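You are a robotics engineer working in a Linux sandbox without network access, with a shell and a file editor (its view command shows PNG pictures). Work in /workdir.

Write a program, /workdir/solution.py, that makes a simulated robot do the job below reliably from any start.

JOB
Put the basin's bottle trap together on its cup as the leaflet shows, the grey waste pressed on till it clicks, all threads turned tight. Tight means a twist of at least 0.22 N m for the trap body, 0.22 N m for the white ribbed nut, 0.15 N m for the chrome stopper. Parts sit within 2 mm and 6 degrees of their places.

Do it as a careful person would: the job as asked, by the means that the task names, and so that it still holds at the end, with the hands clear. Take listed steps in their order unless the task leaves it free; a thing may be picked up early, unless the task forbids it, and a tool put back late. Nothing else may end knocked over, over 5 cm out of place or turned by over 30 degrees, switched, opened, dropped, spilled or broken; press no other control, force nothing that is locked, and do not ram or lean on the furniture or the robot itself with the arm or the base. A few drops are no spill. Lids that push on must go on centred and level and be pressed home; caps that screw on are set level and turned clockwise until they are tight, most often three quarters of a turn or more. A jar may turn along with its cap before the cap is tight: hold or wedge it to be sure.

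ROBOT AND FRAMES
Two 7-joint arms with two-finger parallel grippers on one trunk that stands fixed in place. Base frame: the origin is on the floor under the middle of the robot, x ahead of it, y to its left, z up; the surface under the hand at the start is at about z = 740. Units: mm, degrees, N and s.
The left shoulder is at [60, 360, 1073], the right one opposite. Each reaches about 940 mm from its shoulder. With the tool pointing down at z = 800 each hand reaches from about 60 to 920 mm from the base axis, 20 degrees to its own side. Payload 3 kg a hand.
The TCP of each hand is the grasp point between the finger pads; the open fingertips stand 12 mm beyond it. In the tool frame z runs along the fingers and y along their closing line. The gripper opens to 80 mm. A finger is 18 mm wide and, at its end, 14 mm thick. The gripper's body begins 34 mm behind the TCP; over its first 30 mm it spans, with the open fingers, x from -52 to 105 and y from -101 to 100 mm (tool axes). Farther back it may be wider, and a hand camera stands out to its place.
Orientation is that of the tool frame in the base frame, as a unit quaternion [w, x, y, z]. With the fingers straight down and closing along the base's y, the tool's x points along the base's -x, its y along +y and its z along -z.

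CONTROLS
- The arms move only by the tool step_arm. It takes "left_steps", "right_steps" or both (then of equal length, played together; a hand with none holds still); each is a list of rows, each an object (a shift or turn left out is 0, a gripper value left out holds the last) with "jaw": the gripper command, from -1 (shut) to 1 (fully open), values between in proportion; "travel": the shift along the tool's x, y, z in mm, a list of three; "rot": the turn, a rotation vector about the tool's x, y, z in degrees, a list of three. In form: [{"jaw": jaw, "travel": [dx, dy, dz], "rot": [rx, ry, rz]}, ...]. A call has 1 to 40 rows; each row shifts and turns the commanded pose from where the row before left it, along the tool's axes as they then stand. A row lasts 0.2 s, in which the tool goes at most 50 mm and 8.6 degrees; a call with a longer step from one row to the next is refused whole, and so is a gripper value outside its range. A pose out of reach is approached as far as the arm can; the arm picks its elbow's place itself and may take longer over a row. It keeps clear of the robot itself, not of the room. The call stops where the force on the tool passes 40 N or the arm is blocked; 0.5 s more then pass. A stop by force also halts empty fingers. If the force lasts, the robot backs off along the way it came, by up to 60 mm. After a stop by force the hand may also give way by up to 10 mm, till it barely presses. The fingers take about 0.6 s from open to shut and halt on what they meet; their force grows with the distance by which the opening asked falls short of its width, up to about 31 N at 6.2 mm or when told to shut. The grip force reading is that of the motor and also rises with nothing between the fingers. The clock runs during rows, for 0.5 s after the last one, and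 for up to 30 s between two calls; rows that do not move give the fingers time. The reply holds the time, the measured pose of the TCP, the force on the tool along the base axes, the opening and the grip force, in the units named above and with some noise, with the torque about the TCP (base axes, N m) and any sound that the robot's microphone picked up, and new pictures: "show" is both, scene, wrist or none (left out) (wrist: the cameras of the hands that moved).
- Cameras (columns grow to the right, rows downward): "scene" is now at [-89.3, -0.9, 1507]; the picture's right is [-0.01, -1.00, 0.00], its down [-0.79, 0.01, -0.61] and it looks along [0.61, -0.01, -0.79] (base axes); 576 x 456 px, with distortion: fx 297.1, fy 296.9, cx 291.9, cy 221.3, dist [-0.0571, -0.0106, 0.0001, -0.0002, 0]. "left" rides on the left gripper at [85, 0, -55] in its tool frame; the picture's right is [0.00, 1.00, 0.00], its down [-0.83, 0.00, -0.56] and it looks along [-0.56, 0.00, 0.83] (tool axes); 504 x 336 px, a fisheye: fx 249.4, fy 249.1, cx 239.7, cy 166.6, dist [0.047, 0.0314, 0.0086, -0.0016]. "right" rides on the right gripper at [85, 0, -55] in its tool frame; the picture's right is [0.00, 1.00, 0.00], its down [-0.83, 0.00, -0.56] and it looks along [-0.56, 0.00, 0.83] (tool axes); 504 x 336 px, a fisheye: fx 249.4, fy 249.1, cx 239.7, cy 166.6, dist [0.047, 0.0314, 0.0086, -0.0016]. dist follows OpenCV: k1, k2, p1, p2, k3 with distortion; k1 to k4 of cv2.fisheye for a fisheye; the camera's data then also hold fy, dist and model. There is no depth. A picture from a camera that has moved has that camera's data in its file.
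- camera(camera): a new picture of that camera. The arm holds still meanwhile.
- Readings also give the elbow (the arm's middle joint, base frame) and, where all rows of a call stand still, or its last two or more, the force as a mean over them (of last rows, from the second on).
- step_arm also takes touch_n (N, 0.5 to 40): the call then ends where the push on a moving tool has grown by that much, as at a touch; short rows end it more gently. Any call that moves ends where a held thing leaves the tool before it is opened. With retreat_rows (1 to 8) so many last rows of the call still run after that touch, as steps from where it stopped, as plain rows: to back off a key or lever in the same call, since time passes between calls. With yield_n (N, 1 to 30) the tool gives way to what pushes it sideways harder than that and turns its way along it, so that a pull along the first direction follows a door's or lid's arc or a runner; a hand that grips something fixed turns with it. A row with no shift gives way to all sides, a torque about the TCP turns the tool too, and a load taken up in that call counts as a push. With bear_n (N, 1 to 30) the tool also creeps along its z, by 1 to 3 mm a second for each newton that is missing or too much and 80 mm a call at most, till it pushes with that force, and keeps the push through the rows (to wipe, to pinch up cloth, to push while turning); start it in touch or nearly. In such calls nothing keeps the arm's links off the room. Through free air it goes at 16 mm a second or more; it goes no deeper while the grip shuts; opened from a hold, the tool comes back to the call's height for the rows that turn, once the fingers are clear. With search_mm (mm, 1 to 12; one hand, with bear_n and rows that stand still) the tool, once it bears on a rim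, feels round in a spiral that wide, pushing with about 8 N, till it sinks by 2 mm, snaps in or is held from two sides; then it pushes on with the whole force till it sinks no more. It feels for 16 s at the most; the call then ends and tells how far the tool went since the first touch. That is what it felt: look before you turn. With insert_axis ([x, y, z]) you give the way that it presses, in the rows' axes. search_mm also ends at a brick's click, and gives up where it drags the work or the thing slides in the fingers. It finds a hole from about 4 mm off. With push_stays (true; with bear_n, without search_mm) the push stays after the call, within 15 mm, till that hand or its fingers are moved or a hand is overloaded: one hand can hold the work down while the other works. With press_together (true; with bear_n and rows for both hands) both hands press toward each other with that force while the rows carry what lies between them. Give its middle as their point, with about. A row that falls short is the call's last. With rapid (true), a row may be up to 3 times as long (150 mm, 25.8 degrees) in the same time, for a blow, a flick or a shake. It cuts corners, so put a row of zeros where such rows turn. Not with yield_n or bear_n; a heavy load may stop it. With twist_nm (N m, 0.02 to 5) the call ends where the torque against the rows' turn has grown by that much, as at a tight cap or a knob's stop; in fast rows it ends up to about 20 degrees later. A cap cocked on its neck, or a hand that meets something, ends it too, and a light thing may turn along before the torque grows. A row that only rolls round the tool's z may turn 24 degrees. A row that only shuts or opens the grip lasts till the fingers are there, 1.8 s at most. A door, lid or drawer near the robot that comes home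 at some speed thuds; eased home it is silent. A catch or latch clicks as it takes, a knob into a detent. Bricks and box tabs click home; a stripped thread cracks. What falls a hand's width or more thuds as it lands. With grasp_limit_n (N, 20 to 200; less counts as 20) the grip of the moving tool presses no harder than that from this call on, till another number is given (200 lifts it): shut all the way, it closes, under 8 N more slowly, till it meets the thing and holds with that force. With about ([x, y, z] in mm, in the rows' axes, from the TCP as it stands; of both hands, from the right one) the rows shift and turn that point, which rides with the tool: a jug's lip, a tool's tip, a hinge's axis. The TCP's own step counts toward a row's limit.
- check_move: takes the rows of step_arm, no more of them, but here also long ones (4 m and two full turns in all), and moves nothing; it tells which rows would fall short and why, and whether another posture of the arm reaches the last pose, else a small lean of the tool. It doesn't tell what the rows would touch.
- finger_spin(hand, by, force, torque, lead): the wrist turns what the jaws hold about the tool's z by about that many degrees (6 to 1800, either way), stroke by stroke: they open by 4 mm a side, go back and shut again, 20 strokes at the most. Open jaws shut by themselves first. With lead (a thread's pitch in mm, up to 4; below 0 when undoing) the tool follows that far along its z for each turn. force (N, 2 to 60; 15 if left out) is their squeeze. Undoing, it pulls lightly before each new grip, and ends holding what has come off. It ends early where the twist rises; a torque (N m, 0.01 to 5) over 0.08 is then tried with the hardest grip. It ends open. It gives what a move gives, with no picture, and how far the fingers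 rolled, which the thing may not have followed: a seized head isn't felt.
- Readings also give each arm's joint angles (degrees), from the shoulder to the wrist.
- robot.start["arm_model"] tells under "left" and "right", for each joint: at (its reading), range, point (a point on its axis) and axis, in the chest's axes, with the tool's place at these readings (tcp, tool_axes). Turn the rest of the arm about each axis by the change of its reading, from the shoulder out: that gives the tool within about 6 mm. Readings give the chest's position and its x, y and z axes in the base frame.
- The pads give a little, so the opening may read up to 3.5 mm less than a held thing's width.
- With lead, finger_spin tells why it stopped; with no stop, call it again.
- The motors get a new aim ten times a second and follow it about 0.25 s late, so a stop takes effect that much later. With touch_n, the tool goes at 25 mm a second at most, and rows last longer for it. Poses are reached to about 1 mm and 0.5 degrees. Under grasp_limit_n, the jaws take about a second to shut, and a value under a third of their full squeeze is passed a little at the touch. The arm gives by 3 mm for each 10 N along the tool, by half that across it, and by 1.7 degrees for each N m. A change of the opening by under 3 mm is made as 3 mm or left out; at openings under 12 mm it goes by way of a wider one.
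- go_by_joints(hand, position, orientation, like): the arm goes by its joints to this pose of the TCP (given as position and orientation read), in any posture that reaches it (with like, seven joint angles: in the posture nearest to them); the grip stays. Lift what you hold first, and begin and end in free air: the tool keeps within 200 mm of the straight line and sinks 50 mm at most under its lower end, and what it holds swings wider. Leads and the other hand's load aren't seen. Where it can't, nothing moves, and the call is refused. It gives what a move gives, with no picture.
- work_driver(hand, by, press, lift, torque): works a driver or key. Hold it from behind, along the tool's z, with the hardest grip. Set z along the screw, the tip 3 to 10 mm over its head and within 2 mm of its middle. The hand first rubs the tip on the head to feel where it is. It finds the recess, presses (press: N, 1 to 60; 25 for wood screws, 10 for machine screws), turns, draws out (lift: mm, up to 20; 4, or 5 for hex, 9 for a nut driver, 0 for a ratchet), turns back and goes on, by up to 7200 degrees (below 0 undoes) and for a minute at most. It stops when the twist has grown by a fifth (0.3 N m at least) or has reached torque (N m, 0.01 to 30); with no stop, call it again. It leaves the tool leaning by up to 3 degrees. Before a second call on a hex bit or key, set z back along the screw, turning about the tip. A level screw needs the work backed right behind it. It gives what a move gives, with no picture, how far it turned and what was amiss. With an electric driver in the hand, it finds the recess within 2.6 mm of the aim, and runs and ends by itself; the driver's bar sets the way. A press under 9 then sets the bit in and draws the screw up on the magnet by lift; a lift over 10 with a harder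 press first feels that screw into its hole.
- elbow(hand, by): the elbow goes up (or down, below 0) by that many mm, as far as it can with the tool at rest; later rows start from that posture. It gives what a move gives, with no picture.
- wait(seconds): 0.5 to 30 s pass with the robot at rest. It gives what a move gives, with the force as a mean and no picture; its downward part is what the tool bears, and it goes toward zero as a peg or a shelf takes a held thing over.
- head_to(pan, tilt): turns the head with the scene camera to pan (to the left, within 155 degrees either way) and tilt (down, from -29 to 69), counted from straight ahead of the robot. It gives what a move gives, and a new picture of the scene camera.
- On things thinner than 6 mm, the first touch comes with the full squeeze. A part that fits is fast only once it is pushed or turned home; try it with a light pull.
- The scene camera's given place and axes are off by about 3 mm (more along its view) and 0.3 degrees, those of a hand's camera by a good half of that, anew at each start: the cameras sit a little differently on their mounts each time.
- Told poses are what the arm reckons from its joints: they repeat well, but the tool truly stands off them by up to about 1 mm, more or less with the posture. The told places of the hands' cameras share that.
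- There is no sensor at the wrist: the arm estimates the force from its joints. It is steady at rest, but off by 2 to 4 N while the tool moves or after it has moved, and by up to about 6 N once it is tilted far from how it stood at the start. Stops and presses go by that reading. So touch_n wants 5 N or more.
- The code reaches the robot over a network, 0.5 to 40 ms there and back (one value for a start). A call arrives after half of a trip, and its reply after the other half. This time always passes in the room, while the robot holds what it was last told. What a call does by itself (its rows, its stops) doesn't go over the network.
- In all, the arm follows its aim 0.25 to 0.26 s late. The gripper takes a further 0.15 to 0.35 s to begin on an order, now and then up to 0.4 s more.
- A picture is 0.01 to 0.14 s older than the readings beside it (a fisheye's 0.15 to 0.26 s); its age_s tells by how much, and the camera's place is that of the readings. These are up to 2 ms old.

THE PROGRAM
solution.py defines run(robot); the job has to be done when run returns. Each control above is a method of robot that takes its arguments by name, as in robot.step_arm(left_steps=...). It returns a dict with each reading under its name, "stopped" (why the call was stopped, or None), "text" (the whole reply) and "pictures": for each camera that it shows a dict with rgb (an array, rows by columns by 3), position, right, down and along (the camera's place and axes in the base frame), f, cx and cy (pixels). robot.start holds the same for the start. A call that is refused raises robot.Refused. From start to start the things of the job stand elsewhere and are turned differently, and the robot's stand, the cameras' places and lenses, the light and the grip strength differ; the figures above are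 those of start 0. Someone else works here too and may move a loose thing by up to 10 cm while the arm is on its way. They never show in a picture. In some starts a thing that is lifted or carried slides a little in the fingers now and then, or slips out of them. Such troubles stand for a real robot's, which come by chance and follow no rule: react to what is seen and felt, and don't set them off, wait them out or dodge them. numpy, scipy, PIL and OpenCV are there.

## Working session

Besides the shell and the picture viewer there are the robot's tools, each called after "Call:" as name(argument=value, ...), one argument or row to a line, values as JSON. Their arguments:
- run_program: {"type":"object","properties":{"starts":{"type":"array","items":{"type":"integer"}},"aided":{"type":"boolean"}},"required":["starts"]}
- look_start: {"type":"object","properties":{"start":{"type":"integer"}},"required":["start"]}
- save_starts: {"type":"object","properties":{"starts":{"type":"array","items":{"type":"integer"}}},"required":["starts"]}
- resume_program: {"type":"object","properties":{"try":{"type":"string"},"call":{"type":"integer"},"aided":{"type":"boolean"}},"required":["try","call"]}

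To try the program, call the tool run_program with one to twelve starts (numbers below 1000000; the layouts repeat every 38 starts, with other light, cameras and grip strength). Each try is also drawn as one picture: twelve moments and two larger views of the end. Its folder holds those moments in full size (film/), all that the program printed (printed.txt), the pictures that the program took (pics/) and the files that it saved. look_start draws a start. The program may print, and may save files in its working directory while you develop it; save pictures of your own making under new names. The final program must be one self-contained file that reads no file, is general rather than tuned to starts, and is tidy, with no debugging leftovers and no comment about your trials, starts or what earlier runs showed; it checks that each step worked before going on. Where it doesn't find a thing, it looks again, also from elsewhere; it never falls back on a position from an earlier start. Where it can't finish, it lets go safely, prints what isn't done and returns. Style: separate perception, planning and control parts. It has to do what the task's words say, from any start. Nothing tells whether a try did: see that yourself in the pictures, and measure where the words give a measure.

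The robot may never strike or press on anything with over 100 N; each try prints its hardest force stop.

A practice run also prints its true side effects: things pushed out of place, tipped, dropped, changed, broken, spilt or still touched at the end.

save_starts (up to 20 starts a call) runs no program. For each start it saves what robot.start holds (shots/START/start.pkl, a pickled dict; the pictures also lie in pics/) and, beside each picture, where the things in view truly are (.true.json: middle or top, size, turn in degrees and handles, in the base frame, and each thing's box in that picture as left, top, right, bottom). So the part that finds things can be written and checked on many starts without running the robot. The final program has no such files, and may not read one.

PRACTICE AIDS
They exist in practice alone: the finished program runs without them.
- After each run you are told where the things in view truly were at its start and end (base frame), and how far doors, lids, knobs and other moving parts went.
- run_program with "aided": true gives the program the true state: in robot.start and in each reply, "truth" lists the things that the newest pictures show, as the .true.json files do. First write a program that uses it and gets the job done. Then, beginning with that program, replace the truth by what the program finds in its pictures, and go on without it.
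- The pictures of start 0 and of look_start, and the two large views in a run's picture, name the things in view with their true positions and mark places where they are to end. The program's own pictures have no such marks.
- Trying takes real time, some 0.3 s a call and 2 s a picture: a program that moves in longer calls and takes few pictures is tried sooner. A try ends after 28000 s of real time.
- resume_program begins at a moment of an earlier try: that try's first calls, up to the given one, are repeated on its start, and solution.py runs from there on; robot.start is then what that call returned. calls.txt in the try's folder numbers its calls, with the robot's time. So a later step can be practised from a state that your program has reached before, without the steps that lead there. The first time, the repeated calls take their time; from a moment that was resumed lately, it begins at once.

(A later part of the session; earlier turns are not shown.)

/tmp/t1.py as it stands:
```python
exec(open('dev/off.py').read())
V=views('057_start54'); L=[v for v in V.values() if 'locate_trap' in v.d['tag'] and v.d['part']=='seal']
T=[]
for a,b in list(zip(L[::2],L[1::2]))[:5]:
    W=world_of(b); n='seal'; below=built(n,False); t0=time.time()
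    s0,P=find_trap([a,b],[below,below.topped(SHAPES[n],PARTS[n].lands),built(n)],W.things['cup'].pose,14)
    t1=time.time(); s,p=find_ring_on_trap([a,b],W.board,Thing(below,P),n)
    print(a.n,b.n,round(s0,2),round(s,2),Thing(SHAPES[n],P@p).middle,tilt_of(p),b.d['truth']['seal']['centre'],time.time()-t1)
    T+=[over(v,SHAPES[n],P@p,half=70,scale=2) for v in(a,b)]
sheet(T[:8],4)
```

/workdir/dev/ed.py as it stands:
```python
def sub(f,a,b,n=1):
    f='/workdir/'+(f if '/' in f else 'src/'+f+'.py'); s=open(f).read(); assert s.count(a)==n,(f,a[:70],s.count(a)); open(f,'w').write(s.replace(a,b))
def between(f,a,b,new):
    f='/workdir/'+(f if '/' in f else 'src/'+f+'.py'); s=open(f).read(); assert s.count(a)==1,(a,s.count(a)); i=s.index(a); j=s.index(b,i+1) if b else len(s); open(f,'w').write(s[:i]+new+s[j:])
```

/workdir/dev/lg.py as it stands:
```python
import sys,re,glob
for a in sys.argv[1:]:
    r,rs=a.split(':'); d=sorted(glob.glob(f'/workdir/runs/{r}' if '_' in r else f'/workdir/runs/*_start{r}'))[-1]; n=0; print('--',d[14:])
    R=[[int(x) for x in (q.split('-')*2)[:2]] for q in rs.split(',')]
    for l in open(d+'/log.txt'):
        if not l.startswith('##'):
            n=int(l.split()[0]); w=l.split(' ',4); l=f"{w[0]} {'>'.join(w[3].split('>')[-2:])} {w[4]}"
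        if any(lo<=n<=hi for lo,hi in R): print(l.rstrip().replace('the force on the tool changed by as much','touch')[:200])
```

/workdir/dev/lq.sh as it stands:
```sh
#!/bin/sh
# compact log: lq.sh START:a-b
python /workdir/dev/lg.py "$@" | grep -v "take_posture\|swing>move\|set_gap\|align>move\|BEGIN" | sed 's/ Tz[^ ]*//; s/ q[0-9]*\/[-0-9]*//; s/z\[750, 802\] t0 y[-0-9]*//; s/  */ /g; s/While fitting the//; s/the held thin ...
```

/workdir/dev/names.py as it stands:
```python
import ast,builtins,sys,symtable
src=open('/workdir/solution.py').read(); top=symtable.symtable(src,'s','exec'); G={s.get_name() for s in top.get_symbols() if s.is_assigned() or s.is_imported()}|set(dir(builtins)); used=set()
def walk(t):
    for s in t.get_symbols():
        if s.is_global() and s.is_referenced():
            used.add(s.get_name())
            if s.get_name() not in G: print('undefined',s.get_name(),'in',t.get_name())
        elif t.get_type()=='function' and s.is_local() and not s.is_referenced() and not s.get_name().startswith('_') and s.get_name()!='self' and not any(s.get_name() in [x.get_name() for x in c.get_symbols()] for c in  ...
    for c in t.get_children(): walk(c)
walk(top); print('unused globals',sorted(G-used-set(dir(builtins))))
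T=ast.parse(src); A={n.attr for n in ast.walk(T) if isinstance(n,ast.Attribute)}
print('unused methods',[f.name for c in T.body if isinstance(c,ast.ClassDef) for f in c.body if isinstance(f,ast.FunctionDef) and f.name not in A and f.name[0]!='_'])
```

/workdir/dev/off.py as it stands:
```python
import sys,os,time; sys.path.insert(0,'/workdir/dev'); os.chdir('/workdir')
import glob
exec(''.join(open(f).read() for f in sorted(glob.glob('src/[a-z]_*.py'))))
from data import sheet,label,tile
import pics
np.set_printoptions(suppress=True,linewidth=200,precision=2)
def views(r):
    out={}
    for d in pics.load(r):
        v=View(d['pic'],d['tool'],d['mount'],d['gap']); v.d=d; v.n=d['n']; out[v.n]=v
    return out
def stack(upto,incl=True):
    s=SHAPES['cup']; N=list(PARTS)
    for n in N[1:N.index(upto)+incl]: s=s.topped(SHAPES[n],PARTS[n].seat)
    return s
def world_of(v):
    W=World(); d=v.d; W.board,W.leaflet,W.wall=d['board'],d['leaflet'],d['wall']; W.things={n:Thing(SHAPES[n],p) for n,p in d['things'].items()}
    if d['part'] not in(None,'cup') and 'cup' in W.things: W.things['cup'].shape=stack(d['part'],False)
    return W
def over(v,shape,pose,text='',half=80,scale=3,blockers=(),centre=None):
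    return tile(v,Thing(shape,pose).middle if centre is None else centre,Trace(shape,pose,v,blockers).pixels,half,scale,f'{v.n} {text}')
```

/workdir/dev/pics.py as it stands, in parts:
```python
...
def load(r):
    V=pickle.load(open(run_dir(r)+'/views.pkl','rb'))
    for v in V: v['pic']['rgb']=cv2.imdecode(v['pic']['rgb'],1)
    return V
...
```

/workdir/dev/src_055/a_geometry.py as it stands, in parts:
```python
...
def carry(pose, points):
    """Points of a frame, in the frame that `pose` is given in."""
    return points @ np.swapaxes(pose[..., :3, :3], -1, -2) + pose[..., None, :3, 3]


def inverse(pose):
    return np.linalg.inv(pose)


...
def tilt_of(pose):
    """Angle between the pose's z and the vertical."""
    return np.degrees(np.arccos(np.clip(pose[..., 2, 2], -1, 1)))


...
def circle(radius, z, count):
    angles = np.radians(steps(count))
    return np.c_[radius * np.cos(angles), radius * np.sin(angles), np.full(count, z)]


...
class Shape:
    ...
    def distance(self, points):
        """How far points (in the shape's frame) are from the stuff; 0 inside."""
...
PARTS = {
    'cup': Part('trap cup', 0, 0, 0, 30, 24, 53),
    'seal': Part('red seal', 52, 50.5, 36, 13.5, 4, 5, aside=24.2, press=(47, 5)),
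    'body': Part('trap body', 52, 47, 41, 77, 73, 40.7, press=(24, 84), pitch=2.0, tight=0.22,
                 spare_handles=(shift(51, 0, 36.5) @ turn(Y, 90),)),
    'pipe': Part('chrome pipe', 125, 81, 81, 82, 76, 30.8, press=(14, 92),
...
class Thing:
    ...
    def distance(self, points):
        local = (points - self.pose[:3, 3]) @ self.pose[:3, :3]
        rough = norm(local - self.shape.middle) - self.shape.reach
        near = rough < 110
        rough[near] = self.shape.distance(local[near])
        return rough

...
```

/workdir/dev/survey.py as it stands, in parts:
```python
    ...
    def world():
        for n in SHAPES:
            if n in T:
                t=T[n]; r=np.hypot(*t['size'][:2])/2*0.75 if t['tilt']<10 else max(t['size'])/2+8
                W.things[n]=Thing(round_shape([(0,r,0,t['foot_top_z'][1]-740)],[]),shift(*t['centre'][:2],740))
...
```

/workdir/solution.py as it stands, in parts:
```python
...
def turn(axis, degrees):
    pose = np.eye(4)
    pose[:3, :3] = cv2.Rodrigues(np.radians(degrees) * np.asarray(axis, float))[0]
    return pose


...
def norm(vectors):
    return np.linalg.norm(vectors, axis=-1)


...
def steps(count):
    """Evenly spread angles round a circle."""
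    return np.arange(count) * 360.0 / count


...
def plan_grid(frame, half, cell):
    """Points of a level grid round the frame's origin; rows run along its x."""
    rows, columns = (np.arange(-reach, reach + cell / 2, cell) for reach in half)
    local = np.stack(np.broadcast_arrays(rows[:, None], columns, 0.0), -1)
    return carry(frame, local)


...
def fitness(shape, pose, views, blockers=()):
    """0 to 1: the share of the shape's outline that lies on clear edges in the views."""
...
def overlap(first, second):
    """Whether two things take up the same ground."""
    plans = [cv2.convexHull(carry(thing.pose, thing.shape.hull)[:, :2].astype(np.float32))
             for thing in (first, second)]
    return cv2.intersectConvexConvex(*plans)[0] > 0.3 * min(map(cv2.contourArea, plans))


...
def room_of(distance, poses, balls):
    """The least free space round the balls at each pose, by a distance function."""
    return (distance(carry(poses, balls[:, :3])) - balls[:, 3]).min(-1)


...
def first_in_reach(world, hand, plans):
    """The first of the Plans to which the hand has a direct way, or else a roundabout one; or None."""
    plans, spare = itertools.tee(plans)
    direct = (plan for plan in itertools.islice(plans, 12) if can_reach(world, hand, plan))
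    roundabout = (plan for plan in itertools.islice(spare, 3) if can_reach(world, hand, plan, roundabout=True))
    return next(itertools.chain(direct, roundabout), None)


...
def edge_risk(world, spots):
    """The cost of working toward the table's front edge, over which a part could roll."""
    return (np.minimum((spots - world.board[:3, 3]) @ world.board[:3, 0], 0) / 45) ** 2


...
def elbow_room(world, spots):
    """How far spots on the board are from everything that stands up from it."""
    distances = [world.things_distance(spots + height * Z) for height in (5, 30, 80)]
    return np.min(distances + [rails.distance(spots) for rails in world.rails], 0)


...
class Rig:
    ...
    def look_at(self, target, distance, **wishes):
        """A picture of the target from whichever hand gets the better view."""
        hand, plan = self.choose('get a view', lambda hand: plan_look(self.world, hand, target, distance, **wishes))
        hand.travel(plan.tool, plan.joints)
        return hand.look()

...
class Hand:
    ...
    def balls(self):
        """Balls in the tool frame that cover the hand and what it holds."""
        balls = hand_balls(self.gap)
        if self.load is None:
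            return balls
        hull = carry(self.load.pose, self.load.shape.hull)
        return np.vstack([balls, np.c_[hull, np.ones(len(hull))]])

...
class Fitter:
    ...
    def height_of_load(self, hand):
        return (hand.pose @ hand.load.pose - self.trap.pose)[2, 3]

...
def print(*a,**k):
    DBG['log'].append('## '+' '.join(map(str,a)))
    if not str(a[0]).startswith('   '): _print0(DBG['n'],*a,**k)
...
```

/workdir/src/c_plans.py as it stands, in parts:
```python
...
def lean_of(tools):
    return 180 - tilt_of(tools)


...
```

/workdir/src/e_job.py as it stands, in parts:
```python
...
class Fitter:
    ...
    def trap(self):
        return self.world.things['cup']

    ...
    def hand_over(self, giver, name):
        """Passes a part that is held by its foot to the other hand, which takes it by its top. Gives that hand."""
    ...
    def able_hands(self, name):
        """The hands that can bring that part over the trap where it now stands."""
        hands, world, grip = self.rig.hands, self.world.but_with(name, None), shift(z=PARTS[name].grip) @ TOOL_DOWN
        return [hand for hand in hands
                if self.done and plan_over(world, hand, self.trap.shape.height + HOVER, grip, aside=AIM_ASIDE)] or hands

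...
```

```bash
cd /workdir && export OMP_NUM_THREADS=1 OPENBLAS_NUM_THREADS=1 && PYTHONPATH=dev python - <<'P'
from ed import sub, between
between('b_tracking',"    best = (scores * np.where(tilt_of(poses) < 0.5","def find_between_fingers","""    gaps = trap.distance(carry(poses, circle(core[0, 0] - 1, shape.height / 2, 24)))
    borne = (gaps.min(1) < shape.height / 2 + 2.5) & (np.mean(gaps == 0, 1) < 0.1)     # neither afloat nor sunk in
    scores *= np.where(tilt_of(poses) < 0.5, 1, 0.85 * borne)
    return scores.max(), inverse(trap.pose) @ poses[scores.argmax()]


""")
sub('e_job',"""        if part.meets - part.lands < 4:       # too small a step to be felt
            return True
        past_rim = max(part.meets - 5, (part.meets + part.lands) / 2)
""","""        past_rim = max(part.meets - 5, part.lands + 2.4)
""")
sub('e_job',"""            if lean_of(hand.load.pose) > 160 and not PARTS[name].ring:
                hand = self.hand_over(hand, name)
            if hand not in self.able_hands(name):
""","""            if lean_of(hand.load.pose) > 160 and not PARTS[name].ring:
                hand = self.hand_over(hand, name)
            elif hand not in self.able_hands(name):
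""")
P
(timeout 1500 python dev/t_ring.py "05[345]" > /tmp/ring.txt 2>&1 &) ; python /tmp/t1.py; for r in 053_start13 053_start24 053_start26 053_start28 055_start40 055_start57 055_start60; do grep -A3 "hand_over>look" runs/$r/log.txt | tail -4 | grep "look\|find_load" | sed 's/.*|\(st[a-z]*\|nut\) [^t]* t\([0-9]*\).*/\1 t\2/' | tr '\n' ' ';  sed -n '/hand_over>feel/,$p' runs/$r/log.txt | grep -m1 -A1 "take_aim>look" | sed 's/.*|\(st[a-z]*\|nut\) [^t]* t\([0-9]*\).*/\1 t\2/' | tr '\n' ' '; echo; done
```

```text
124 126 0.66 0.21 [659.18  16.1  779.05] 84.77788094321375 [664.0, 16.0, 783.0] 0.30329060554504395
166 168 0.62 0.82 [664.65  16.12 783.53] 76.39532767807276 [664.0, 16.0, 783.0] 0.2834286689758301
180 182 0.74 0.75 [664.69  17.8  777.24] 90.9792827583684 [663.0, 18.0, 778.0] 0.29317259788513184
222 224 0.73 0.57 [662.61  19.47 777.68] 89.26881387803866 [663.0, 18.0, 778.0] 0.26982641220092773
264 266 0.73 0.29 [667.54  17.18 780.19] 90.52017100015563 [663.0, 18.0, 778.0] 0.26519346237182617
602 1106s waste fetch>hand_over>look r [756.5 -6.2 979.6] F[-5.9 0.0 -1.8] Tz-0.38 g54.0/34 q79/95 |waste [756, -3] z[943, 1017] t93 y-178 |cup [676, -38] z[750, 802] t0 y-113 ## find_load d[-1.3 -0.   0. ] at[-1.3 -0.  29. ] lean 0.0 fit 0.29 609 1120s waste put_on>take_aim>look r [684.1 4.7 969.6] F[-0.4 0.6 -0.9] Tz0.02 g53.8/33 q80/-46 |waste [684, 7] z[939, 996] t5 y54 |cup [676, -38] z[750, 802] t0 y-113 ## find_load d[-2.2  0.  -0. ] at[-3.5  0.  29. ] lean 0.0 fit 0.31 
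752 1409s waste fetch>hand_over>look l [785.9 39.5 978.6] F[-1.1 2.2 -1.1] Tz-0.05 g54.7/34 q72/99 |waste [785, 38] z[941, 1017] t91 y179 |cup [680, 67] z[750, 802] t0 y-168 ## find_load d[ 1.2  0.4 -3.8] at[ 1.2  0.4 25.2] lean 1.4 fit 0.56 759 1424s waste put_on>take_aim>look l [698.2 24.6 966.5] F[1.2 0.8 -1.4] Tz-0.09 g54.7/34 q81/-42 |waste [698, 25] z[941, 991] t0 y5 |cup [680, 67] z[750, 802] t0 y-168 ## find_load d[ 0.1 -0.  -0. ] at[ 1.3  0.4 25.2] lean 1.4 fit 0.53 
524 944s waste fetch>hand_over>look l [650.9 -20.0 899.5] F[-1.8 5.1 -3.3] Tz0.49 g54.4/29 q76/91 |waste [650, -23] z[872, 928] t91 y155 |cup [559, 63] z[750, 802] t0 y-145 ## find_load d[-2. -0. -0.] at[-2. -0. 29.] lean 0.0 fit 0.48 531 959s waste put_on>take_aim>look l [571.9 22.8 969.9] F[1.0 -0.1 -0.4] Tz0.22 g54.4/29 q111/-37 |waste [572, 22] z[942, 993] t1 y-27 |cup [559, 63] z[750, 802] t0 y-145 ## find_load d[ 0. -0. -0.] at[-2. -0. 29.] lean 0.0 fit 0.50 
strainer t89 ## find_load d[-0.8 -0.2 -2. ] at[-0.8 -0.2 14. ] lean 0.9 fit 0.67 strainer t1 ## find_load d[ 0. -0. -0.] at[-0.8 -0.2 14. ] lean 0.9 fit 0.77 
stopper t96 ## find_load d[-0.7  0.  -0. ] at[-0.7  0.  22. ] lean 0.0 fit 0.46 stopper t3 ## find_load d[ 0.1 -0.  -0. ] at[-0.6 -0.  22. ] lean 0.0 fit 0.52 
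510 988s waste fetch>hand_over>look l [638.1 90.3 899.3] F[-5.4 0.2 3.6] Tz0.44 g54.1/38 q123/-27 |waste [640, 85] z[862, 940] t90 y27 |cup [569, -113] z[750, 802] t0 y128 ## find_load d[ 2.1 -0.4  2.4] at[ 2.1 -0.4 31.4] lean 0.9 fit 0.62 517 999s waste put_on>take_aim>look l [572.5 -159.6 971.2] F[-0.8 -0.5 0.0] Tz0.1 g54.1/39 q78/-42 |waste [573, -157] z[939, 990] t1 y-87 |cup [569, -113] z[750, 802] t0 y128 ## find_load d[ 0.2  0.  -0. ] at[ 2.3 -0.4 31.4] lean 0.9 fit 0.61 
486 945s waste fetch>hand_over>look l [552.2 38.5 980.1] F[1.8 -3.6 -0.7] Tz0.3 g54.7/40 q139/-115 |waste [554, 34] z[948, 1011] t90 y-156 |cup [622, 11] z[750, 802] t0 y-55 ## find_load d[0.7 0.  0. ] at[ 0.7  0.  29. ] lean 0.0 fit 0.37 493 955s waste put_on>take_aim>look l [637.1 -32.9 970.8] F[-0.7 -1.9 -0.3] Tz0.14 g54.7/41 q88/-41 |waste [637, -33] z[939, 993] t3 y163 |cup [622, 11] z[750, 802] t0 y-55 ## find_load d[-0.  0. -0.] at[ 0.7  0.  29. ] lean 0.0 fit 0.36 
```

```bash
cd /workdir && cat dev/drops.py; for r in 051 053 054 055; do python dev/drops.py $r | cut -c1-110; done
```

```text
import sys,re,glob
for pat in sys.argv[1:]:
  for f in sorted(glob.glob(f'/workdir/runs/{pat}*/log.txt')):
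    L=open(f).read().split('\n')
    for i,l in enumerate(L):
        if l.startswith('## While') and ('left the tool' in l or 'slipped' in l):
            p=next(x for x in L[i::-1] if not x.startswith('##')); w=p.split(' ',4)
            nxt=next((x for x in L[i:] if x.startswith('## study') or 'inspect '+w[2] in x),'')
            pre=next((x for x in L[i::-1] if x.startswith('## study')),'')
            print(f.split('/')[-2],w[0],w[2],'>'.join(w[3].split('>')[-3:]),re.search(r'\[.*?\]',w[4])[0],'| was',pre[19:].split('tilt')[-1],'| ->',re.sub(r'\s+',' ',nxt[3:].replace('study_part','')))
051_start11 33 cup fetch>pick>look [499.6 81.7 835.4] | was  0 | ->  0.62 at[499.5 81. 776. ] tilt 0
051_start11 75 seal fetch>pick>look [434.6 248.9 811.4] | was  0 | ->  0.69 at[454.8 236. 760.5] tilt 0
051_start11 165 body travel>convey>move [505.1 355.5 882.7] | was  93 | ->  0.05 at[464.9 388.6 791.1] tilt 75
051_start11 193 body fetch>pick>look [550.8 510.5 822.1] | was  93 | ->  0.45 at[522. 519.3 766.6] tilt 93
051_start19 144 body fetch>pick>look [592.8 -221.4 881.7] | was  0 | ->  0.17 at[ 629.6 -265. 774.7] tilt 101
051_start4 69 seal lower>bring_over>align [592.5 124.9 817.4] | was  0 | ->  inspect seal 1.04 [-0.3 0.4 12.1]
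051_start4 341 nut take_aim>travel>convey [494.4 308.1 826.7] | was  15 | ->  0.72 at[495.5 299.7 761. ] tilt 
051_start5 69 seal bring_over>align>move [632.1 -133.2 834.2] | was  0 | ->  inspect seal 1.09 [-0.5 0.5 13.9]
051_start8 346 washer take_aim>travel>convey [593.6 111.5 856.2] | was  0 | ->  0.69 at[610.3 117.5 754.5] til
051_start9 242 pipe take_aim>travel>convey [599.4 -84.7 906.7] | was  0 | ->  0.33 at[602.9 -86. 796. ] tilt 0
051_start9 321 washer take_aim>travel>convey [586.3 5.6 978.5] | was  21 | ->  inspect washer 0.0 [-0.2 -0.4 1
051_start9 519 waste fetch>pick>look [513.2 -257.0 832.4] | was  0 | ->  0.45 at[ 513. -219.2 776.7] tilt 73
051_start9 541 waste set_down>travel>convey [552.8 -147.3 834.1] | was  73 | ->  0.25 at[ 592.7 -116.2 776.8] 
051_start9 717 strainer take_aim>travel>convey [463.1 214.2 816.0] | was  22 | ->  0.50 at[451.6 203.3 756. ] 
051_start9 738 strainer take_aim>travel>convey [626.9 164.0 878.6] | was  0 | ->  0.50 at[628.5 171.7 756. ] t
053_start13 38 cup set_down>travel>convey [680.5 -25.2 835.3] | was  0 | ->  0.62 at[684.1 -21.4 776. ] tilt 0
053_start13 390 washer take_aim>travel>convey [684.4 -247.0 811.6] | was  0 | ->  0.77 at[ 712.9 -243.4 754.5]
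053_start13 561 waste take_aim>travel>convey [610.3 -154.5 869.4] | was  0 | ->  0.22 at[ 665.1 -148.5 771.7] 
053_start15 59 seal fetch>pick>look [489.4 91.8 827.1] | was  0 | ->  0.72 at[481.7 115. 760.5] tilt 0
053_start15 135 body fetch>pick>look [679.6 125.9 838.5] | was  80 | ->  0.48 at[734.6 133.7 769.5] tilt 89
053_start21 143 body set_down>travel>convey [538.5 -204.9 854.5] | was  93 | ->  0.34 at[ 541.2 -191.5 777.8] 
053_start21 290 pipe take_aim>travel>convey [570.3 -66.3 877.0] | was  0 | ->  0.33 at[573. -85.3 796. ] tilt 
053_start21 610 strainer fetch>pick>look [685.6 -112.2 821.6] | was  0 | ->  0.47 at[ 685.3 -110.6 756. ] tilt
053_start21 682 stopper travel>convey>take_posture [603.9 -124.7 871.5] | was  0 | ->  0.24 at[ 589.6 -129.1 7
053_start23 139 body set_down>rise>move [685.1 122.6 876.6] | was  93 | ->  0.08 at[731.4 130.8 788.4] tilt 93
053_start23 168 body set_down>travel>convey [739.6 69.2 821.6] | was  93 | ->  0.06 at[719.7 137.9 785.3] tilt
053_start23 320 pipe fetch>pick>look [693.1 -63.6 881.1] | was  0 | ->  0.34 at[694. -63.1 796. ] tilt 0
053_start24 706 waste take_aim>travel>convey [654.1 -140.5 834.4] | was  0 | ->  0.15 at[ 687.4 -111.1 776.8] 
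053_start24 1012 gasket fetch>pick>look [645.6 -353.9 815.6] | was  0 | ->  0.73 at[ 645.2 -353.8 753. ] tilt 
053_start25 67 seal put_on>take_aim>move [492.9 2.6 834.0] | was  0 | ->  inspect seal 0.0 [-0. 0.1 -1.7] 0.0
053_start25 342 washer take_aim>travel>convey [420.0 -121.4 840.7] | was  26 | ->  0.76 at[ 410.2 -106.3 754.5
053_start25 671 stopper fetch>pick>look [671.4 -19.0 814.3] | was  3 | ->  0.26 at[675.1 -6. 754.9] tilt 56
053_start27 128 body set_down>travel>convey [708.2 382.1 832.6] | was  88 | ->  0.08 at[808. 394.1 782. ] tilt
053_start27 676 stopper fetch>pick>look [617.7 -174.7 823.0] | was  0 | ->  0.46 at[ 619.5 -160.1 765. ] tilt 
053_start28 319 washer take_aim>travel>convey [645.1 117.1 964.5] | was  0 | ->  inspect washer 0.0 [ 0.3 0.3 
053_start28 362 washer fetch>pick>look [709.1 278.2 821.2] | was  0 | ->  0.75 at[701.7 262.5 754.5] tilt 0
053_start28 644 strainer take_aim>travel>convey [659.3 235.8 900.9] | was  31 | ->  0.11 at[627.8 196.7 762.2]
054_start24 193 body take_aim>travel>convey [642.6 -286.6 881.8] | was  0 | ->  0.14 at[ 691.4 -308.2 792. ] t
054_start24 229 body travel>convey>move [611.9 -284.0 836.2] | was  93 | ->  0.34 at[ 630.3 -298. 777.1] tilt 
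054_start24 256 body set_down>travel>convey [644.9 -313.5 867.8] | was  93 | ->  0.16 at[ 659.7 -307.2 792. ] 
054_start28 124 body travel>convey>move [732.6 298.0 881.4] | was  86 | ->  0.19 at[705.1 237.8 776.3] tilt 93
054_start28 368 nut take_aim>travel>convey [606.3 318.7 831.9] | was  0 | ->  0.67 at[604.5 319.5 761. ] tilt 
054_start30 34 cup fetch>pick>look [599.4 -62.4 835.6] | was  0 | ->  0.55 at[599.6 -63.1 776. ] tilt 0
054_start30 152 body set_down>rise>move [626.3 239.1 801.7] | was  93 | ->  0.49 at[649.1 267.2 778.4] tilt 93
054_start30 174 body set_down>travel>convey [658.7 307.0 859.1] | was  93 | ->  0.14 at[674.9 235.8 776.7] til
054_start34 244 pipe fetch>pick>look [595.7 -153.5 880.5] | was  0 | ->  0.37 at[ 596.2 -151.9 796. ] tilt 0
054_start34 261 pipe fetch>pick>look [596.2 -152.1 886.8] | was  0 | ->  0.38 at[ 595.6 -151.2 796. ] tilt 0
054_start34 279 pipe fetch>pick>look [595.7 -151.2 876.5] | was  0 | ->  0.34 at[ 595.2 -152. 796. ] tilt 0
054_start36 462 waste fetch>pick>look [528.7 15.5 829.0] | was  18 | ->  0.11 at[546.8 56.5 776. ] tilt 81
054_start50 33 cup fetch>pick>look [549.7 117.2 830.8] | was  0 | ->  0.46 at[549.4 117.2 776. ] tilt 0
054_start50 139 body fetch>pick>look [576.1 464.8 833.5] | was  91 | ->  0.42 at[534. 493.9 776.1] tilt 77
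054_start50 154 body fetch>pick>look [560.9 474.6 840.7] | was  78 | ->  0.50 at[529.1 573.5 766.6] tilt 93
054_start50 656 stopper take_aim>travel>convey [424.2 171.5 874.6] | was  0 | ->  0.64 at[424.9 171. 762. ] ti
055_start40 635 stopper take_aim>travel>convey [630.4 192.7 828.4] | was  0 | ->  0.43 at[577.4 215.8 755.6] t
055_start47 239 body tighten>rise>move [558.9 -8.0 903.6] | was  0 | ->  inspect body 0.76 [-0.1 -0.2 -0.7] 0.
055_start47 371 pipe set_down>travel>convey [627.1 111.5 887.3] | was  179 | ->  0.37 at[620.1 98.8 796. ] til
055_start47 474 washer take_aim>travel>convey [534.2 -141.3 862.7] | was  0 | ->  0.62 at[ 553.4 -157.7 754.5]
055_start47 541 nut take_aim>travel>convey [493.6 158.6 832.9] | was  0 | ->  0.56 at[483.1 161. 764.4] tilt 1
055_start47 831 stopper take_aim>travel>convey [538.2 207.8 829.2] | was  0 | ->  0.76 at[537.1 215.8 762. ] t
055_start49 593 strainer bring_over>align>move [564.5 186.8 987.6] | was  0 | ->  inspect strainer 0.67 [0.1 0
055_start54 62 seal take_aim>travel>convey [641.6 134.1 827.3] | was  0 | ->  0.77 at[601.3 126. 752.5] tilt 0
055_start54 96 seal lower>bring_over>align [644.0 2.8 827.0] | was  0 | ->  inspect seal 0.96 [ 5.1 2.3 11.1] 
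055_start57 335 nut fetch>pick>look [507.8 87.9 837.0] | was  14 | ->  0.67 at[516.7 86.9 761. ] tilt 0
055_start57 465 waste take_aim>travel>convey [593.9 -234.6 835.6] | was  0 | ->  0.24 at[ 542.5 -282.5 771.6] 
055_start62 255 pipe fetch>pick>look [587.6 -189.1 839.5] | was  0 | ->  0.22 at[ 547.7 -150. 764.1] tilt 98
055_start62 296 pipe fetch>pick>look [586.5 -192.4 809.7] | was  90 | ->  0.61 at[ 620.3 -192.4 765.7] tilt 90
055_start73 225 body tighten>rise>move [613.3 -86.2 912.4] | was  0 | ->  inspect body 0.77 [0.1 0.1 0.4] 0.2
055_start73 425 washer take_aim>travel>convey [724.7 -81.0 844.1] | was  0 | ->  0.78 at[ 742.6 -101.3 754.5] 
055_start73 774 stopper take_aim>travel>convey [553.8 -242.3 828.6] | was  0 | ->  0.54 at[ 541.8 -198.7 763.1
055_start74 66 seal travel>convey>move [617.9 115.1 834.7] | was  0 | ->  inspect seal 0.0 [ 0.6 -0.7 -0.1] 0.
055_start76 35 cup set_down>travel>convey [501.9 -11.3 835.7] | was  0 | ->  0.66 at[512.1 -8. 776. ] tilt 0
055_start76 168 body fetch>pick>look [572.5 219.3 883.3] | was  0 | ->  0.42 at[578.4 222.7 792. ] tilt 0
055_start76 330 washer take_aim>travel>convey [538.3 -283.1 823.0] | was  0 | ->  0.67 at[ 508. -301.1 753.2] 
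```

```bash
cd /workdir && cat /tmp/ring.txt | grep -v "055_start54"; cat dev/build.sh; grep -h "^## *hold" runs/05[345]*/log.txt | awk '{print $4}' | sort | uniq -c; sed -n 1,195p src/b_perception.py
```

```text
#!/bin/sh
cd /workdir; cat src/[a-z]_*.py "$@" > solution.py
     30 0
      1 100
      3 130
     62 45
      6 70


# ======================================================================
# Perception
# ======================================================================

CAMERA_MOUNT = shift(85, 0, -55) @ turn(Y, -34.25) @ turn(Z, 90)


class View:
    """A picture, and the camera that took it."""

    def __init__(self, picture, tool=None, mount=None, gap=None):
        self.rgb = picture['rgb']
        self.size = np.array(self.rgb.shape[1::-1])
        self.focal = np.array([picture['f'], picture['fy']])
        self.centre = np.array([picture['cx'], picture['cy']]) - 0.5
        self.lens = np.array(picture['dist'])
        self.fisheye = picture['model'] == 'fisheye'
        self.camera = shift(*picture['position'])
        self.camera[:3, :3] = Rotation.from_matrix(
            np.array([picture['right'], picture['down'], picture['along']]).T).as_matrix()
        self.fingers = np.zeros((0, 4))
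        if tool is not None:
            self.tool = moved(self.camera @ inverse(shift(*-mount[:3, 3]) @ mount), tool[:3, 3] - self.camera[:3, 3])
            self.camera = self.tool @ mount
            self.fingers = finger_balls(gap)
        self.eye = self.camera[:3, 3]
        self.smooth = cv2.GaussianBlur(self.rgb.astype(np.float32), (0, 0), 0.7)
        self.tone = np.log(self.smooth + 4)

    def project(self, points):
        local = (points - self.camera[:3, 3]) @ self.camera[:3, :3]
        aside = np.hypot(local[..., 0], local[..., 1]) + 1e-9
        angle = np.arctan2(aside, local[..., 2])
        if self.fisheye:
            radius = angle * np.polyval([*self.lens[3::-1], 1], np.minimum(angle, 1.3) ** 2)
        else:
            slope = np.tan(np.minimum(angle, 1.0))
            radius = slope * np.polyval([*self.lens[1::-1], 1], slope ** 2)
        return local[..., :2] * (radius / aside)[..., None] * self.focal + self.centre

    def shows(self, pixels):
        return ((pixels > 1) & (pixels < self.size - 2)).all(-1)

    def fingers_hide(self, points):
        if not len(self.fingers):
            return np.zeros(len(points), bool)
        sight, middles = points - self.eye, carry(self.tool, self.fingers[:, :3]) - self.eye
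        length = norm(sight)[:, None]
        along = sight @ middles.T / length
        nearest = np.minimum(along, length)
        return ((middles ** 2).sum(1) - nearest * (2 * along - nearest) < (self.fingers[:, 3] + 2.2) ** 2).any(1)


def sample(image, pixels):
    """The image's values at fractional pixel places (an array of at least two axes, then u and v)."""
    flat = pixels.reshape(-1, pixels.shape[-2], 2).astype(np.float32)
    values = cv2.remap(image, flat, None, cv2.INTER_LINEAR, borderMode=cv2.BORDER_REPLICATE)
    return values.reshape(pixels.shape[:-1] + image.shape[2:])


def plan_grid(frame, half, cell):
    """Points of a level grid round the frame's origin; rows run along its x."""
    rows, columns = (np.arange(-reach, reach + cell / 2, cell) for reach in half)
    local = np.stack(np.broadcast_arrays(rows[:, None], columns, 0.0), -1)
    return carry(frame, local)


def surfaces(views, points):
    """The share of the views in which each point looks like wood, dark board or paper."""
    votes = np.zeros((4,) + points.shape[:-1], np.float32)
    for view in views:
        pixels = view.project(points)
        tone = sample(view.tone, pixels)
        shown = view.shows(pixels)
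        warmth = tone[..., 0] - tone[..., 2]
        wood = shown & (warmth > 0.45)
        if wood.any():
            wood = shown & (warmth > np.median(warmth[wood]) - 0.25)
            pale = tone.mean(-1) > np.median(tone[wood].mean(-1)) + 0.3
            votes += [wood, shown & ~wood & ~pale, shown & ~wood & pale, shown]
    return votes[:3] / np.maximum(votes[3], 1)


def best_placing(views, frame, half, cell, turns, pattern):
    """Where near the frame a pattern fits the surfaces best.

    The pattern holds a weight for wood, board and paper in each of its cells.
    """
    best = (-np.inf, None)
    for degrees in turns:
        turned = frame @ turn(Z, degrees)
        points = plan_grid(turned, np.add(half, (np.array(pattern.shape[1:]) - 1) / 2 * cell), cell)
        score = sum(cv2.matchTemplate(seen, weights, cv2.TM_CCORR)
                    for seen, weights in zip(surfaces(views, points), pattern.astype(np.float32)))
        place = np.array(np.unravel_index(score.argmax(), score.shape)) * cell - half
        best = max(best, (score.max(), turned @ shift(*place)), key=lambda found: found[0])
    return best[1]


def find_board(views, guess=None):
    """The pose of the parts board's top: anywhere ahead, or else close to a guess."""
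    cell = 5.0 if guess is None else 2.0
    past = (abs(plan_grid(np.eye(4), BOARD_HALF + 30, cell)[..., :2]) - BOARD_HALF).max(-1)
    inside = np.clip(-past / cell, -1, 1) * np.where(past > -30, 1, 0.2)
    pattern = np.stack([-inside, np.maximum(inside, -0.3), 0 * inside])
    if guess is None:
        return best_placing(views, shift(620, 0, BOARD_Z), (250, 400), cell, np.arange(-30, 31, 1.5), pattern)
    return best_placing(views, guess, (16, 16), cell, np.arange(-2, 2.1, 0.25), pattern)


def find_leaflet(views, board):
    """The pose of the leaflet's stand, from the edge on which its sheet meets the table."""
    back, side, _ = np.moveaxis(plan_grid(np.eye(4), (40, LEAFLET_HALF + 40), 5.0), -1, 0)
    sheet = np.where((back > 0) & (abs(side) < LEAFLET_HALF + 2), 1.0, -1.0)
    pattern = np.stack([-sheet, np.maximum(sheet, 0) / 2, sheet])
    behind = board @ shift(BOARD_HALF[0] + 140, 0, TABLE_Z - BOARD_Z)
    return best_placing(views, behind, (150, 250), 5.0, np.arange(-40, 41, 2), pattern)


def find_wall(views, board):
    """How far to the right of the board's middle the table ends; a wall may stand there."""
    points = plan_grid(board @ shift(z=TABLE_Z - BOARD_Z), (BOARD_HALF[0] + 100, 900), 5.0)
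    wood = cv2.morphologyEx(surfaces(views, points)[0], cv2.MORPH_OPEN, np.ones((3, 9)))
    ends = [900 - 5.0 * np.argmax(row > 0.5) for row in wood if (row[:100] > 0.5).any()]
    return float(np.median(ends)) - 20 if ends else BOARD_HALF[1] + 150


class Pads:
    """The outline of the open fingers' dark pads, in the tool frame."""

    SIDES = np.array([[(8.65, 43.3, 9.25), (8.65, 47, 9.3)], [(9.05, 49.2, 6.2), (9.25, 49.2, -3.6)],
                      [(5.9, 47.55, -6.75), (-3.8, 47.85, -6.45)], [(-7.2, 47.3, -6.7), (-7.2, 42.6, -6.6)]])
    middle = np.zeros(3)

    def outline(self, _):
        starts, ends = np.vstack([self.SIDES, self.SIDES[:, ::-1] * [1, -1, 1]]).swapaxes(0, 1)
        return np.linspace(starts, ends, 8, axis=1).reshape(-1, 3), np.repeat((ends - starts) / 4, 8, 0)


class Trace:
    """The edges of a shape as they should lie in a view."""

    def __init__(self, shape, pose, view, blockers=()):
        points, ways = shape.outline((view.eye - pose[:3, 3]) @ pose[:3, :3])
        points, ways = carry(pose, points), ways @ pose[:3, :3].T
        pixels = view.project(points)
        along = (view.project(points + ways / 20) - pixels) * 20
        self.whole_length = norm(along).sum()
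        keep = view.shows(pixels) & ~view.fingers_hide(points)
        for thing in blockers:
            keep &= ~thing.hides(points, view.eye, skin=-1.0)
        self.view, self.points, self.pixels = view, points[keep], pixels[keep]
        self.lengths = norm(along[keep])
        self.normals = along[keep] @ [[0, 1], [-1, 0]] / (self.lengths[:, None] + 1e-9)

    def edges_across(self, reach):
        """Offsets along the normals (px), and how clear an edge each point has at each of them."""
        offsets = np.arange(-reach - 1, reach + 1.1, 0.5)
        across = self.pixels[:, None] + offsets[:, None] * self.normals[:, None]
        aside = self.normals[:, None] @ [[0, 1], [-1, 0]]
        profile = sum(sample(self.view.smooth, across + step * aside) for step in (-1, 0, 1)) / 3
        slope = norm(profile[:, 2:] - profile[:, :-2])
        before, here, after = slope[:, :-2], slope[:, 1:-1], slope[:, 2:]
        contrast = here / (profile[:, 2:-2].mean(-1) + 25)
        return (offsets[2:-2] + (before - after) / np.minimum(before - 2 * here + after, -1e-6) / 4,
                np.where((here >= before) & (here > after), clearness(contrast), 0))

    def nearest_edges(self, reach):
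        """For each point: how far along its normal the likeliest edge lies (px), and how clear it is."""
        offsets, clear = self.edges_across(reach)
        best = np.arange(len(clear)), (clear * np.exp(-np.linspace(-1, 1, clear.shape[1]) ** 2)).argmax(1)
        return offsets[best] * (clear[best] > 0), clear[best]

    def slopes(self, middle, axes):
        """How far each point goes along its normal (px) for a mm along and a degree about each axis."""
        motions = np.concatenate([np.broadcast_to(axes.T[:, None], (3,) + self.points.shape),
                                  np.radians(np.cross(axes.T[:, None], self.points - middle))])
        return ((self.view.project(self.points + motions / 10) - self.pixels) * self.normals).sum(-1) * 10


def clearness(contrast):
    """0 to 1: how surely a change of colour (per px, as a share of the brightness) is an edge."""
    return contrast ** 2 / (contrast ** 2 + 0.07 ** 2)


def traces(shape, pose, views, blockers):
    return [trace for trace in (Trace(shape, pose, view, blockers) for view in views) if len(trace.points) > 5]


def nudged(shape, pose, step, axes):
    return moved(spun(pose, axes @ step[3:], 1, Thing(shape, pose).middle), axes @ step[:3])
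```

```bash
cd /workdir && grep -h -A1 "^## *hold" runs/05[345]*/log.txt | grep -v "^--" | paste - - | awk '{for(i=5;i<=NF;i++) if($i=="body"||$i=="nut"||$i=="stopper") print $i,$4}' | sort | uniq -c; sh dev/lq.sh 055_start47:232-248 055_start73:222-232 | grep -v convey | cut -c1-130; sleep 200; cat /tmp/ring.txt | grep -v "055_start54"
```

```text
      1 body 100
      3 body 130
     27 body 45
      5 body 70
     33 nut 45
      1 nut 70
     30 stopper 0
      2 stopper 45
-- 055_start47
232 come_round>feel l [558.9 -8.4 866.5] F[0.0 -1.2 -0.7] g56.8/0
## hold 15 45 1.0 [-2. -2. 70.] [ 0.59 0.81 -0. ]
233 tighten l [559.0 -8.2 866.6] F[-0.4 0.2 -1.0] g56.8/0
239 rise>move l [558.9 -8.0 903.6] F[0.2 -1.1 -0.3] g27.2/0 STOP LEFT
##  trap body: the left hand was stopped: stopped in row 5 (left hand): LEFTded pose is now the measured one.
240 free_hand>feel r [404.6 -220.8 819.2] F[1.8 3.1 0.6] g80.0/0
242 free_hand>feel l [558.8 -8.0 958.2] F[-0.1 -1.7 -0.3] g57.0/0
246 look_at>look l [557.1 32.3 944.1] F[0.7 -1.7 1.1] g57.0/0 |body [567, 2] z[791, 875] t0 y57 |cup [558, -11] 
248 look_at>look l [599.4 -6.5 943.7] F[-0.7 -0.3 0.2] g57.0/0 |body [567, 2] z[791, 875] t0 y57 |cup [558, -11] 
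## find_trap 0.55 at[557.9 -10. ] d[-1. -1.9] yaw 57
## inspect body 0.76 [-0.1 -0.2 -0.7] 0.3
-- 055_start73
225 rise>move r [613.3 -86.2 912.4] F[0.8 0.4 0.6] g31.0/0 STOP LEFT
##  trap body: the right hand was stopped: stopped in row 5 (right hand): LEFTded pose is now the measured one.
226 free_hand>feel l [493.8 147.5 819.2] F[-0.6 -3.8 2.9] g79.9/0
228 free_hand>feel r [613.3 -86.0 968.0] F[0.8 -0.6 0.0] g56.8/0
232 look_at>look r [633.4 -122.2 946.6] F[1.0 1.1 1.6] g56.8/0 |body [623, -77] z[791, 875] t0 y39 |cup [611, -87] 
```

```bash
cd /workdir && export OMP_NUM_THREADS=1 OPENBLAS_NUM_THREADS=1 && PYTHONPATH=dev python - <<'P'
from ed import sub, between
sub('e_job',"""        height = self.height_of_load(hand)
        print('   landed', name, round(height - part.lands, 1),""","""        print('   landed', name, round(self.height_of_load(hand) - part.lands, 1),""")
P
cat > dev/build.sh <<'P'
#!/bin/sh
# no arguments: the final program (diagnostic prints left out); else with the given harness files
cd /workdir
if [ $# = 0 ]; then cat src/[a-z]_*.py | grep -v "^ *print('   " > solution.py; else cat src/[a-z]_*.py "$@" > solution.py; fi
P
sh dev/build.sh; grep -n "print(" solution.py; python -m py_compile solution.py; python dev/names.py | grep -v "unused local"; awk 'length>120' solution.py | wc -l; sleep 120; cat /tmp/ring.txt | grep -v "055_start54"
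```

```text
2389:                print(f'While fitting the {PARTS[name].title}: {trouble}.')
2409:                print(f'While withdrawing: {trouble}.')
2416:        print('The trap is put together.')
2419:        print(f'Stopped, because {trouble}. Not fitted: {missing}.')
unused globals ['run']
unused methods []
9
```

```bash
cd /workdir && awk 'length>120 {print FILENAME": "FNR": "$0}' solution.py; while pgrep -f t_ring.py >/dev/null; do sleep 5; done; cat /tmp/ring.txt | cut -c1-120
```

```text
solution.py: 810:             rivals = [other for place, other in kept if norm(place - spot) < 30 and abs(tilt_of(pose) - tilt_of(other)) < 1]
solution.py: 897:                  if not any(norm(thing.middle - other.middle) < 90 and overlap(thing, other) for _, other in found.values())]
solution.py: 942:     offsets = [offset for offset in plan_grid(np.eye(4), (radius, radius), 14).reshape(-1, 3) if norm(offset) < radius + 7]
solution.py: 949:     return score, max((pose @ turn(Z, heading) for heading in steps(120)), key=lambda pose: fitness(shapes[-1], pose, views))
solution.py: 1176:     return min((room_of(world.distance, path, hand.balls()) / wanted).min(), 1 + (min(between) - min(first, last, 15)) / 15)
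solution.py: 1409:     """The poses by which a gripped part is lifted; from near the table's edge it is first brought in, low over the board."""
solution.py: 1445:     costs = (np.maximum(100 - elbow_room(world, spots), 0) / 15) ** 2 + (spots[:, 1] / 120) ** 2 + edge_risk(world, spots)
solution.py: 1498:     return first_in_reach(world, hand, sorted(itertools.islice(plans, 24 if tilt_of(resting) > 1 else 6), key=with_next_pick))
solution.py: 1946:                 views += [self.rig.look_at(thing.middle, norm(views[0].eye - middle), elevations=elevations, unlike=views)]
absent 053_start15 533 gasket 0.32 0.31 [-10.83 -14.85 192.78] 32.817840567949006
absent 053_start29 489 gasket 0.31 0.31 [ 15.08  -6.15 193.5 ] 32.63469751998921
absent 053_start3 520 gasket 0.3 0.2 [-13.03  15.17 186.74] 45.71248750485146
055_start47 119 seal False 0.74 z-2.2 t7 -> 0.55 z-1.3 t0 [555.0, -5.0, 788.0] 0
055_start47 129 seal False 0.65 z-2.5 t6 -> 0.56 z-0.5 t0 [556.0, -6.0, 788.0] 0
055_start49 359 washer False 0.42 z39.7 t0 -> 0.79 z38.5 t7 [563.0, 184.0, 918.0] 6
055_start54 185 seal False 0.00 z-2.2 t0 -> 0.83 z-2.6 t76 [664.0, 16.0, 783.0] 76
055_start54 230 seal False 0.00 z2.6 t0 -> 0.85 z-2.9 t76 [664.0, 16.0, 783.0] 76
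055_start54 270 seal False 0.00 z-2.8 t0 -> 0.84 z-3.2 t77 [664.0, 16.0, 783.0] 76
055_start54 310 seal False 0.05 z1.0 t47 -> 0.86 z-3.2 t76 [664.0, 16.0, 783.0] 76
055_start54 350 seal False 0.00 z1.7 t0 -> 0.48 z-2.7 t76 [664.0, 16.0, 783.0] 76
055_start54 391 seal False 0.00 z-2.3 t0 -> 0.64 z-3.5 t77 [664.0, 16.0, 783.0] 76
055_start54 433 seal False 0.13 z-1.0 t44 -> 0.64 z-3.2 t76 [664.0, 16.0, 783.0] 76
055_start54 474 seal False 0.00 z-2.1 t0 -> 0.85 z-2.9 t76 [664.0, 16.0, 783.0] 76
055_start70 109 seal False 0.66 z-1.2 t6 -> 0.52 z-0.0 t0 [636.0, -98.0, 789.0] 0
437 worst absent 0
```

```bash
cd /workdir && export OMP_NUM_THREADS=1 OPENBLAS_NUM_THREADS=1 && PYTHONPATH=dev python - <<'P'
from ed import sub, between
sub('b_search',"""            rivals = [other for place, other in kept if norm(place - spot) < 30 and abs(tilt_of(pose) - tilt_of(other)) < 1]
""","""            rivals = [other for place, other in kept
                      if norm(place - spot) < 30 and abs(tilt_of(pose) - tilt_of(other)) < 1]
""")
sub('b_search',"""                 if not any(norm(thing.middle - other.middle) < 90 and overlap(thing, other) for _, other in found.values())]
""","""                 if not any(norm(thing.middle - other.middle) < 90 and overlap(thing, other)
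                            for _, other in found.values())]
""")
sub('b_tracking',"""    offsets = [offset for offset in plan_grid(np.eye(4), (radius, radius), 14).reshape(-1, 3) if norm(offset) < radius + 7]
    found = []
""","""    offsets = plan_grid(np.eye(4), (radius, radius), 14).reshape(-1, 3)
    offsets, found = offsets[norm(offsets) < radius + 7], []
""")
sub('b_tracking',"""    return score, max((pose @ turn(Z, heading) for heading in steps(120)), key=lambda pose: fitness(shapes[-1], pose, views))
""","""    poses = [pose @ turn(Z, heading) for heading in steps(120)]
    return score, max(poses, key=lambda pose: fitness(shapes[-1], pose, views))
""")
sub('c_planning',"""    return min((room_of(world.distance, path, hand.balls()) / wanted).min(), 1 + (min(between) - min(first, last, 15)) / 15)
""","""    return min((room_of(world.distance, path, hand.balls()) / wanted).min(),
               1 + (min(between) - min(first, last, 15)) / 15)
""")
sub('c_plans','''    """The poses by which a gripped part is lifted; from near the table's edge it is first brought in, low over the board."""
''','''    """The poses by which a gripped part is lifted. From near the table's edge it is first brought in, low."""
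''')
sub('c_plans',"""    costs = (np.maximum(100 - elbow_room(world, spots), 0) / 15) ** 2 + (spots[:, 1] / 120) ** 2 + edge_risk(world, spots)
""","""    costs = (np.maximum(100 - elbow_room(world, spots), 0) / 15) ** 2 + (spots[:, 1] / 120) ** 2
    costs += edge_risk(world, spots)
""")
sub('c_plans',"""    return first_in_reach(world, hand, sorted(itertools.islice(plans, 24 if tilt_of(resting) > 1 else 6), key=with_next_pick))
""","""    plans = sorted(itertools.islice(plans, 24 if tilt_of(resting) > 1 else 6), key=with_next_pick)
    return first_in_reach(world, hand, plans)
""")
sub('e_job',"""            with contextlib.suppress(Refusal):
                views += [self.rig.look_at(thing.middle, norm(views[0].eye - middle), elevations=elevations, unlike=views)]
""","""            distance = norm(views[0].eye - middle)
            with contextlib.suppress(Refusal):
                views += [self.rig.look_at(thing.middle, distance, elevations=elevations, unlike=views)]
""")
P
sh dev/build.sh; awk 'length>120' solution.py | wc -l; python -m py_compile solution.py; rm -rf dev/src_060; cp -r src dev/src_060; timeout 400 python dev/t_sim.py 0 0 055_start69 2>&1 | tail -14 | cut -c1-160; sh dev/build.sh dev/dbg.py
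```

```text
0
055_start69 cup  t0l0 [660. -22.] (2s) | seal  t0l0 ^73 (1s) | body  t80l38 ^47  t0l0 ^59 (7s) | pipe  t0r0 ^90 (2s) | washer L-154/17/94 t16r0 ^93 (1s) | nut  
```

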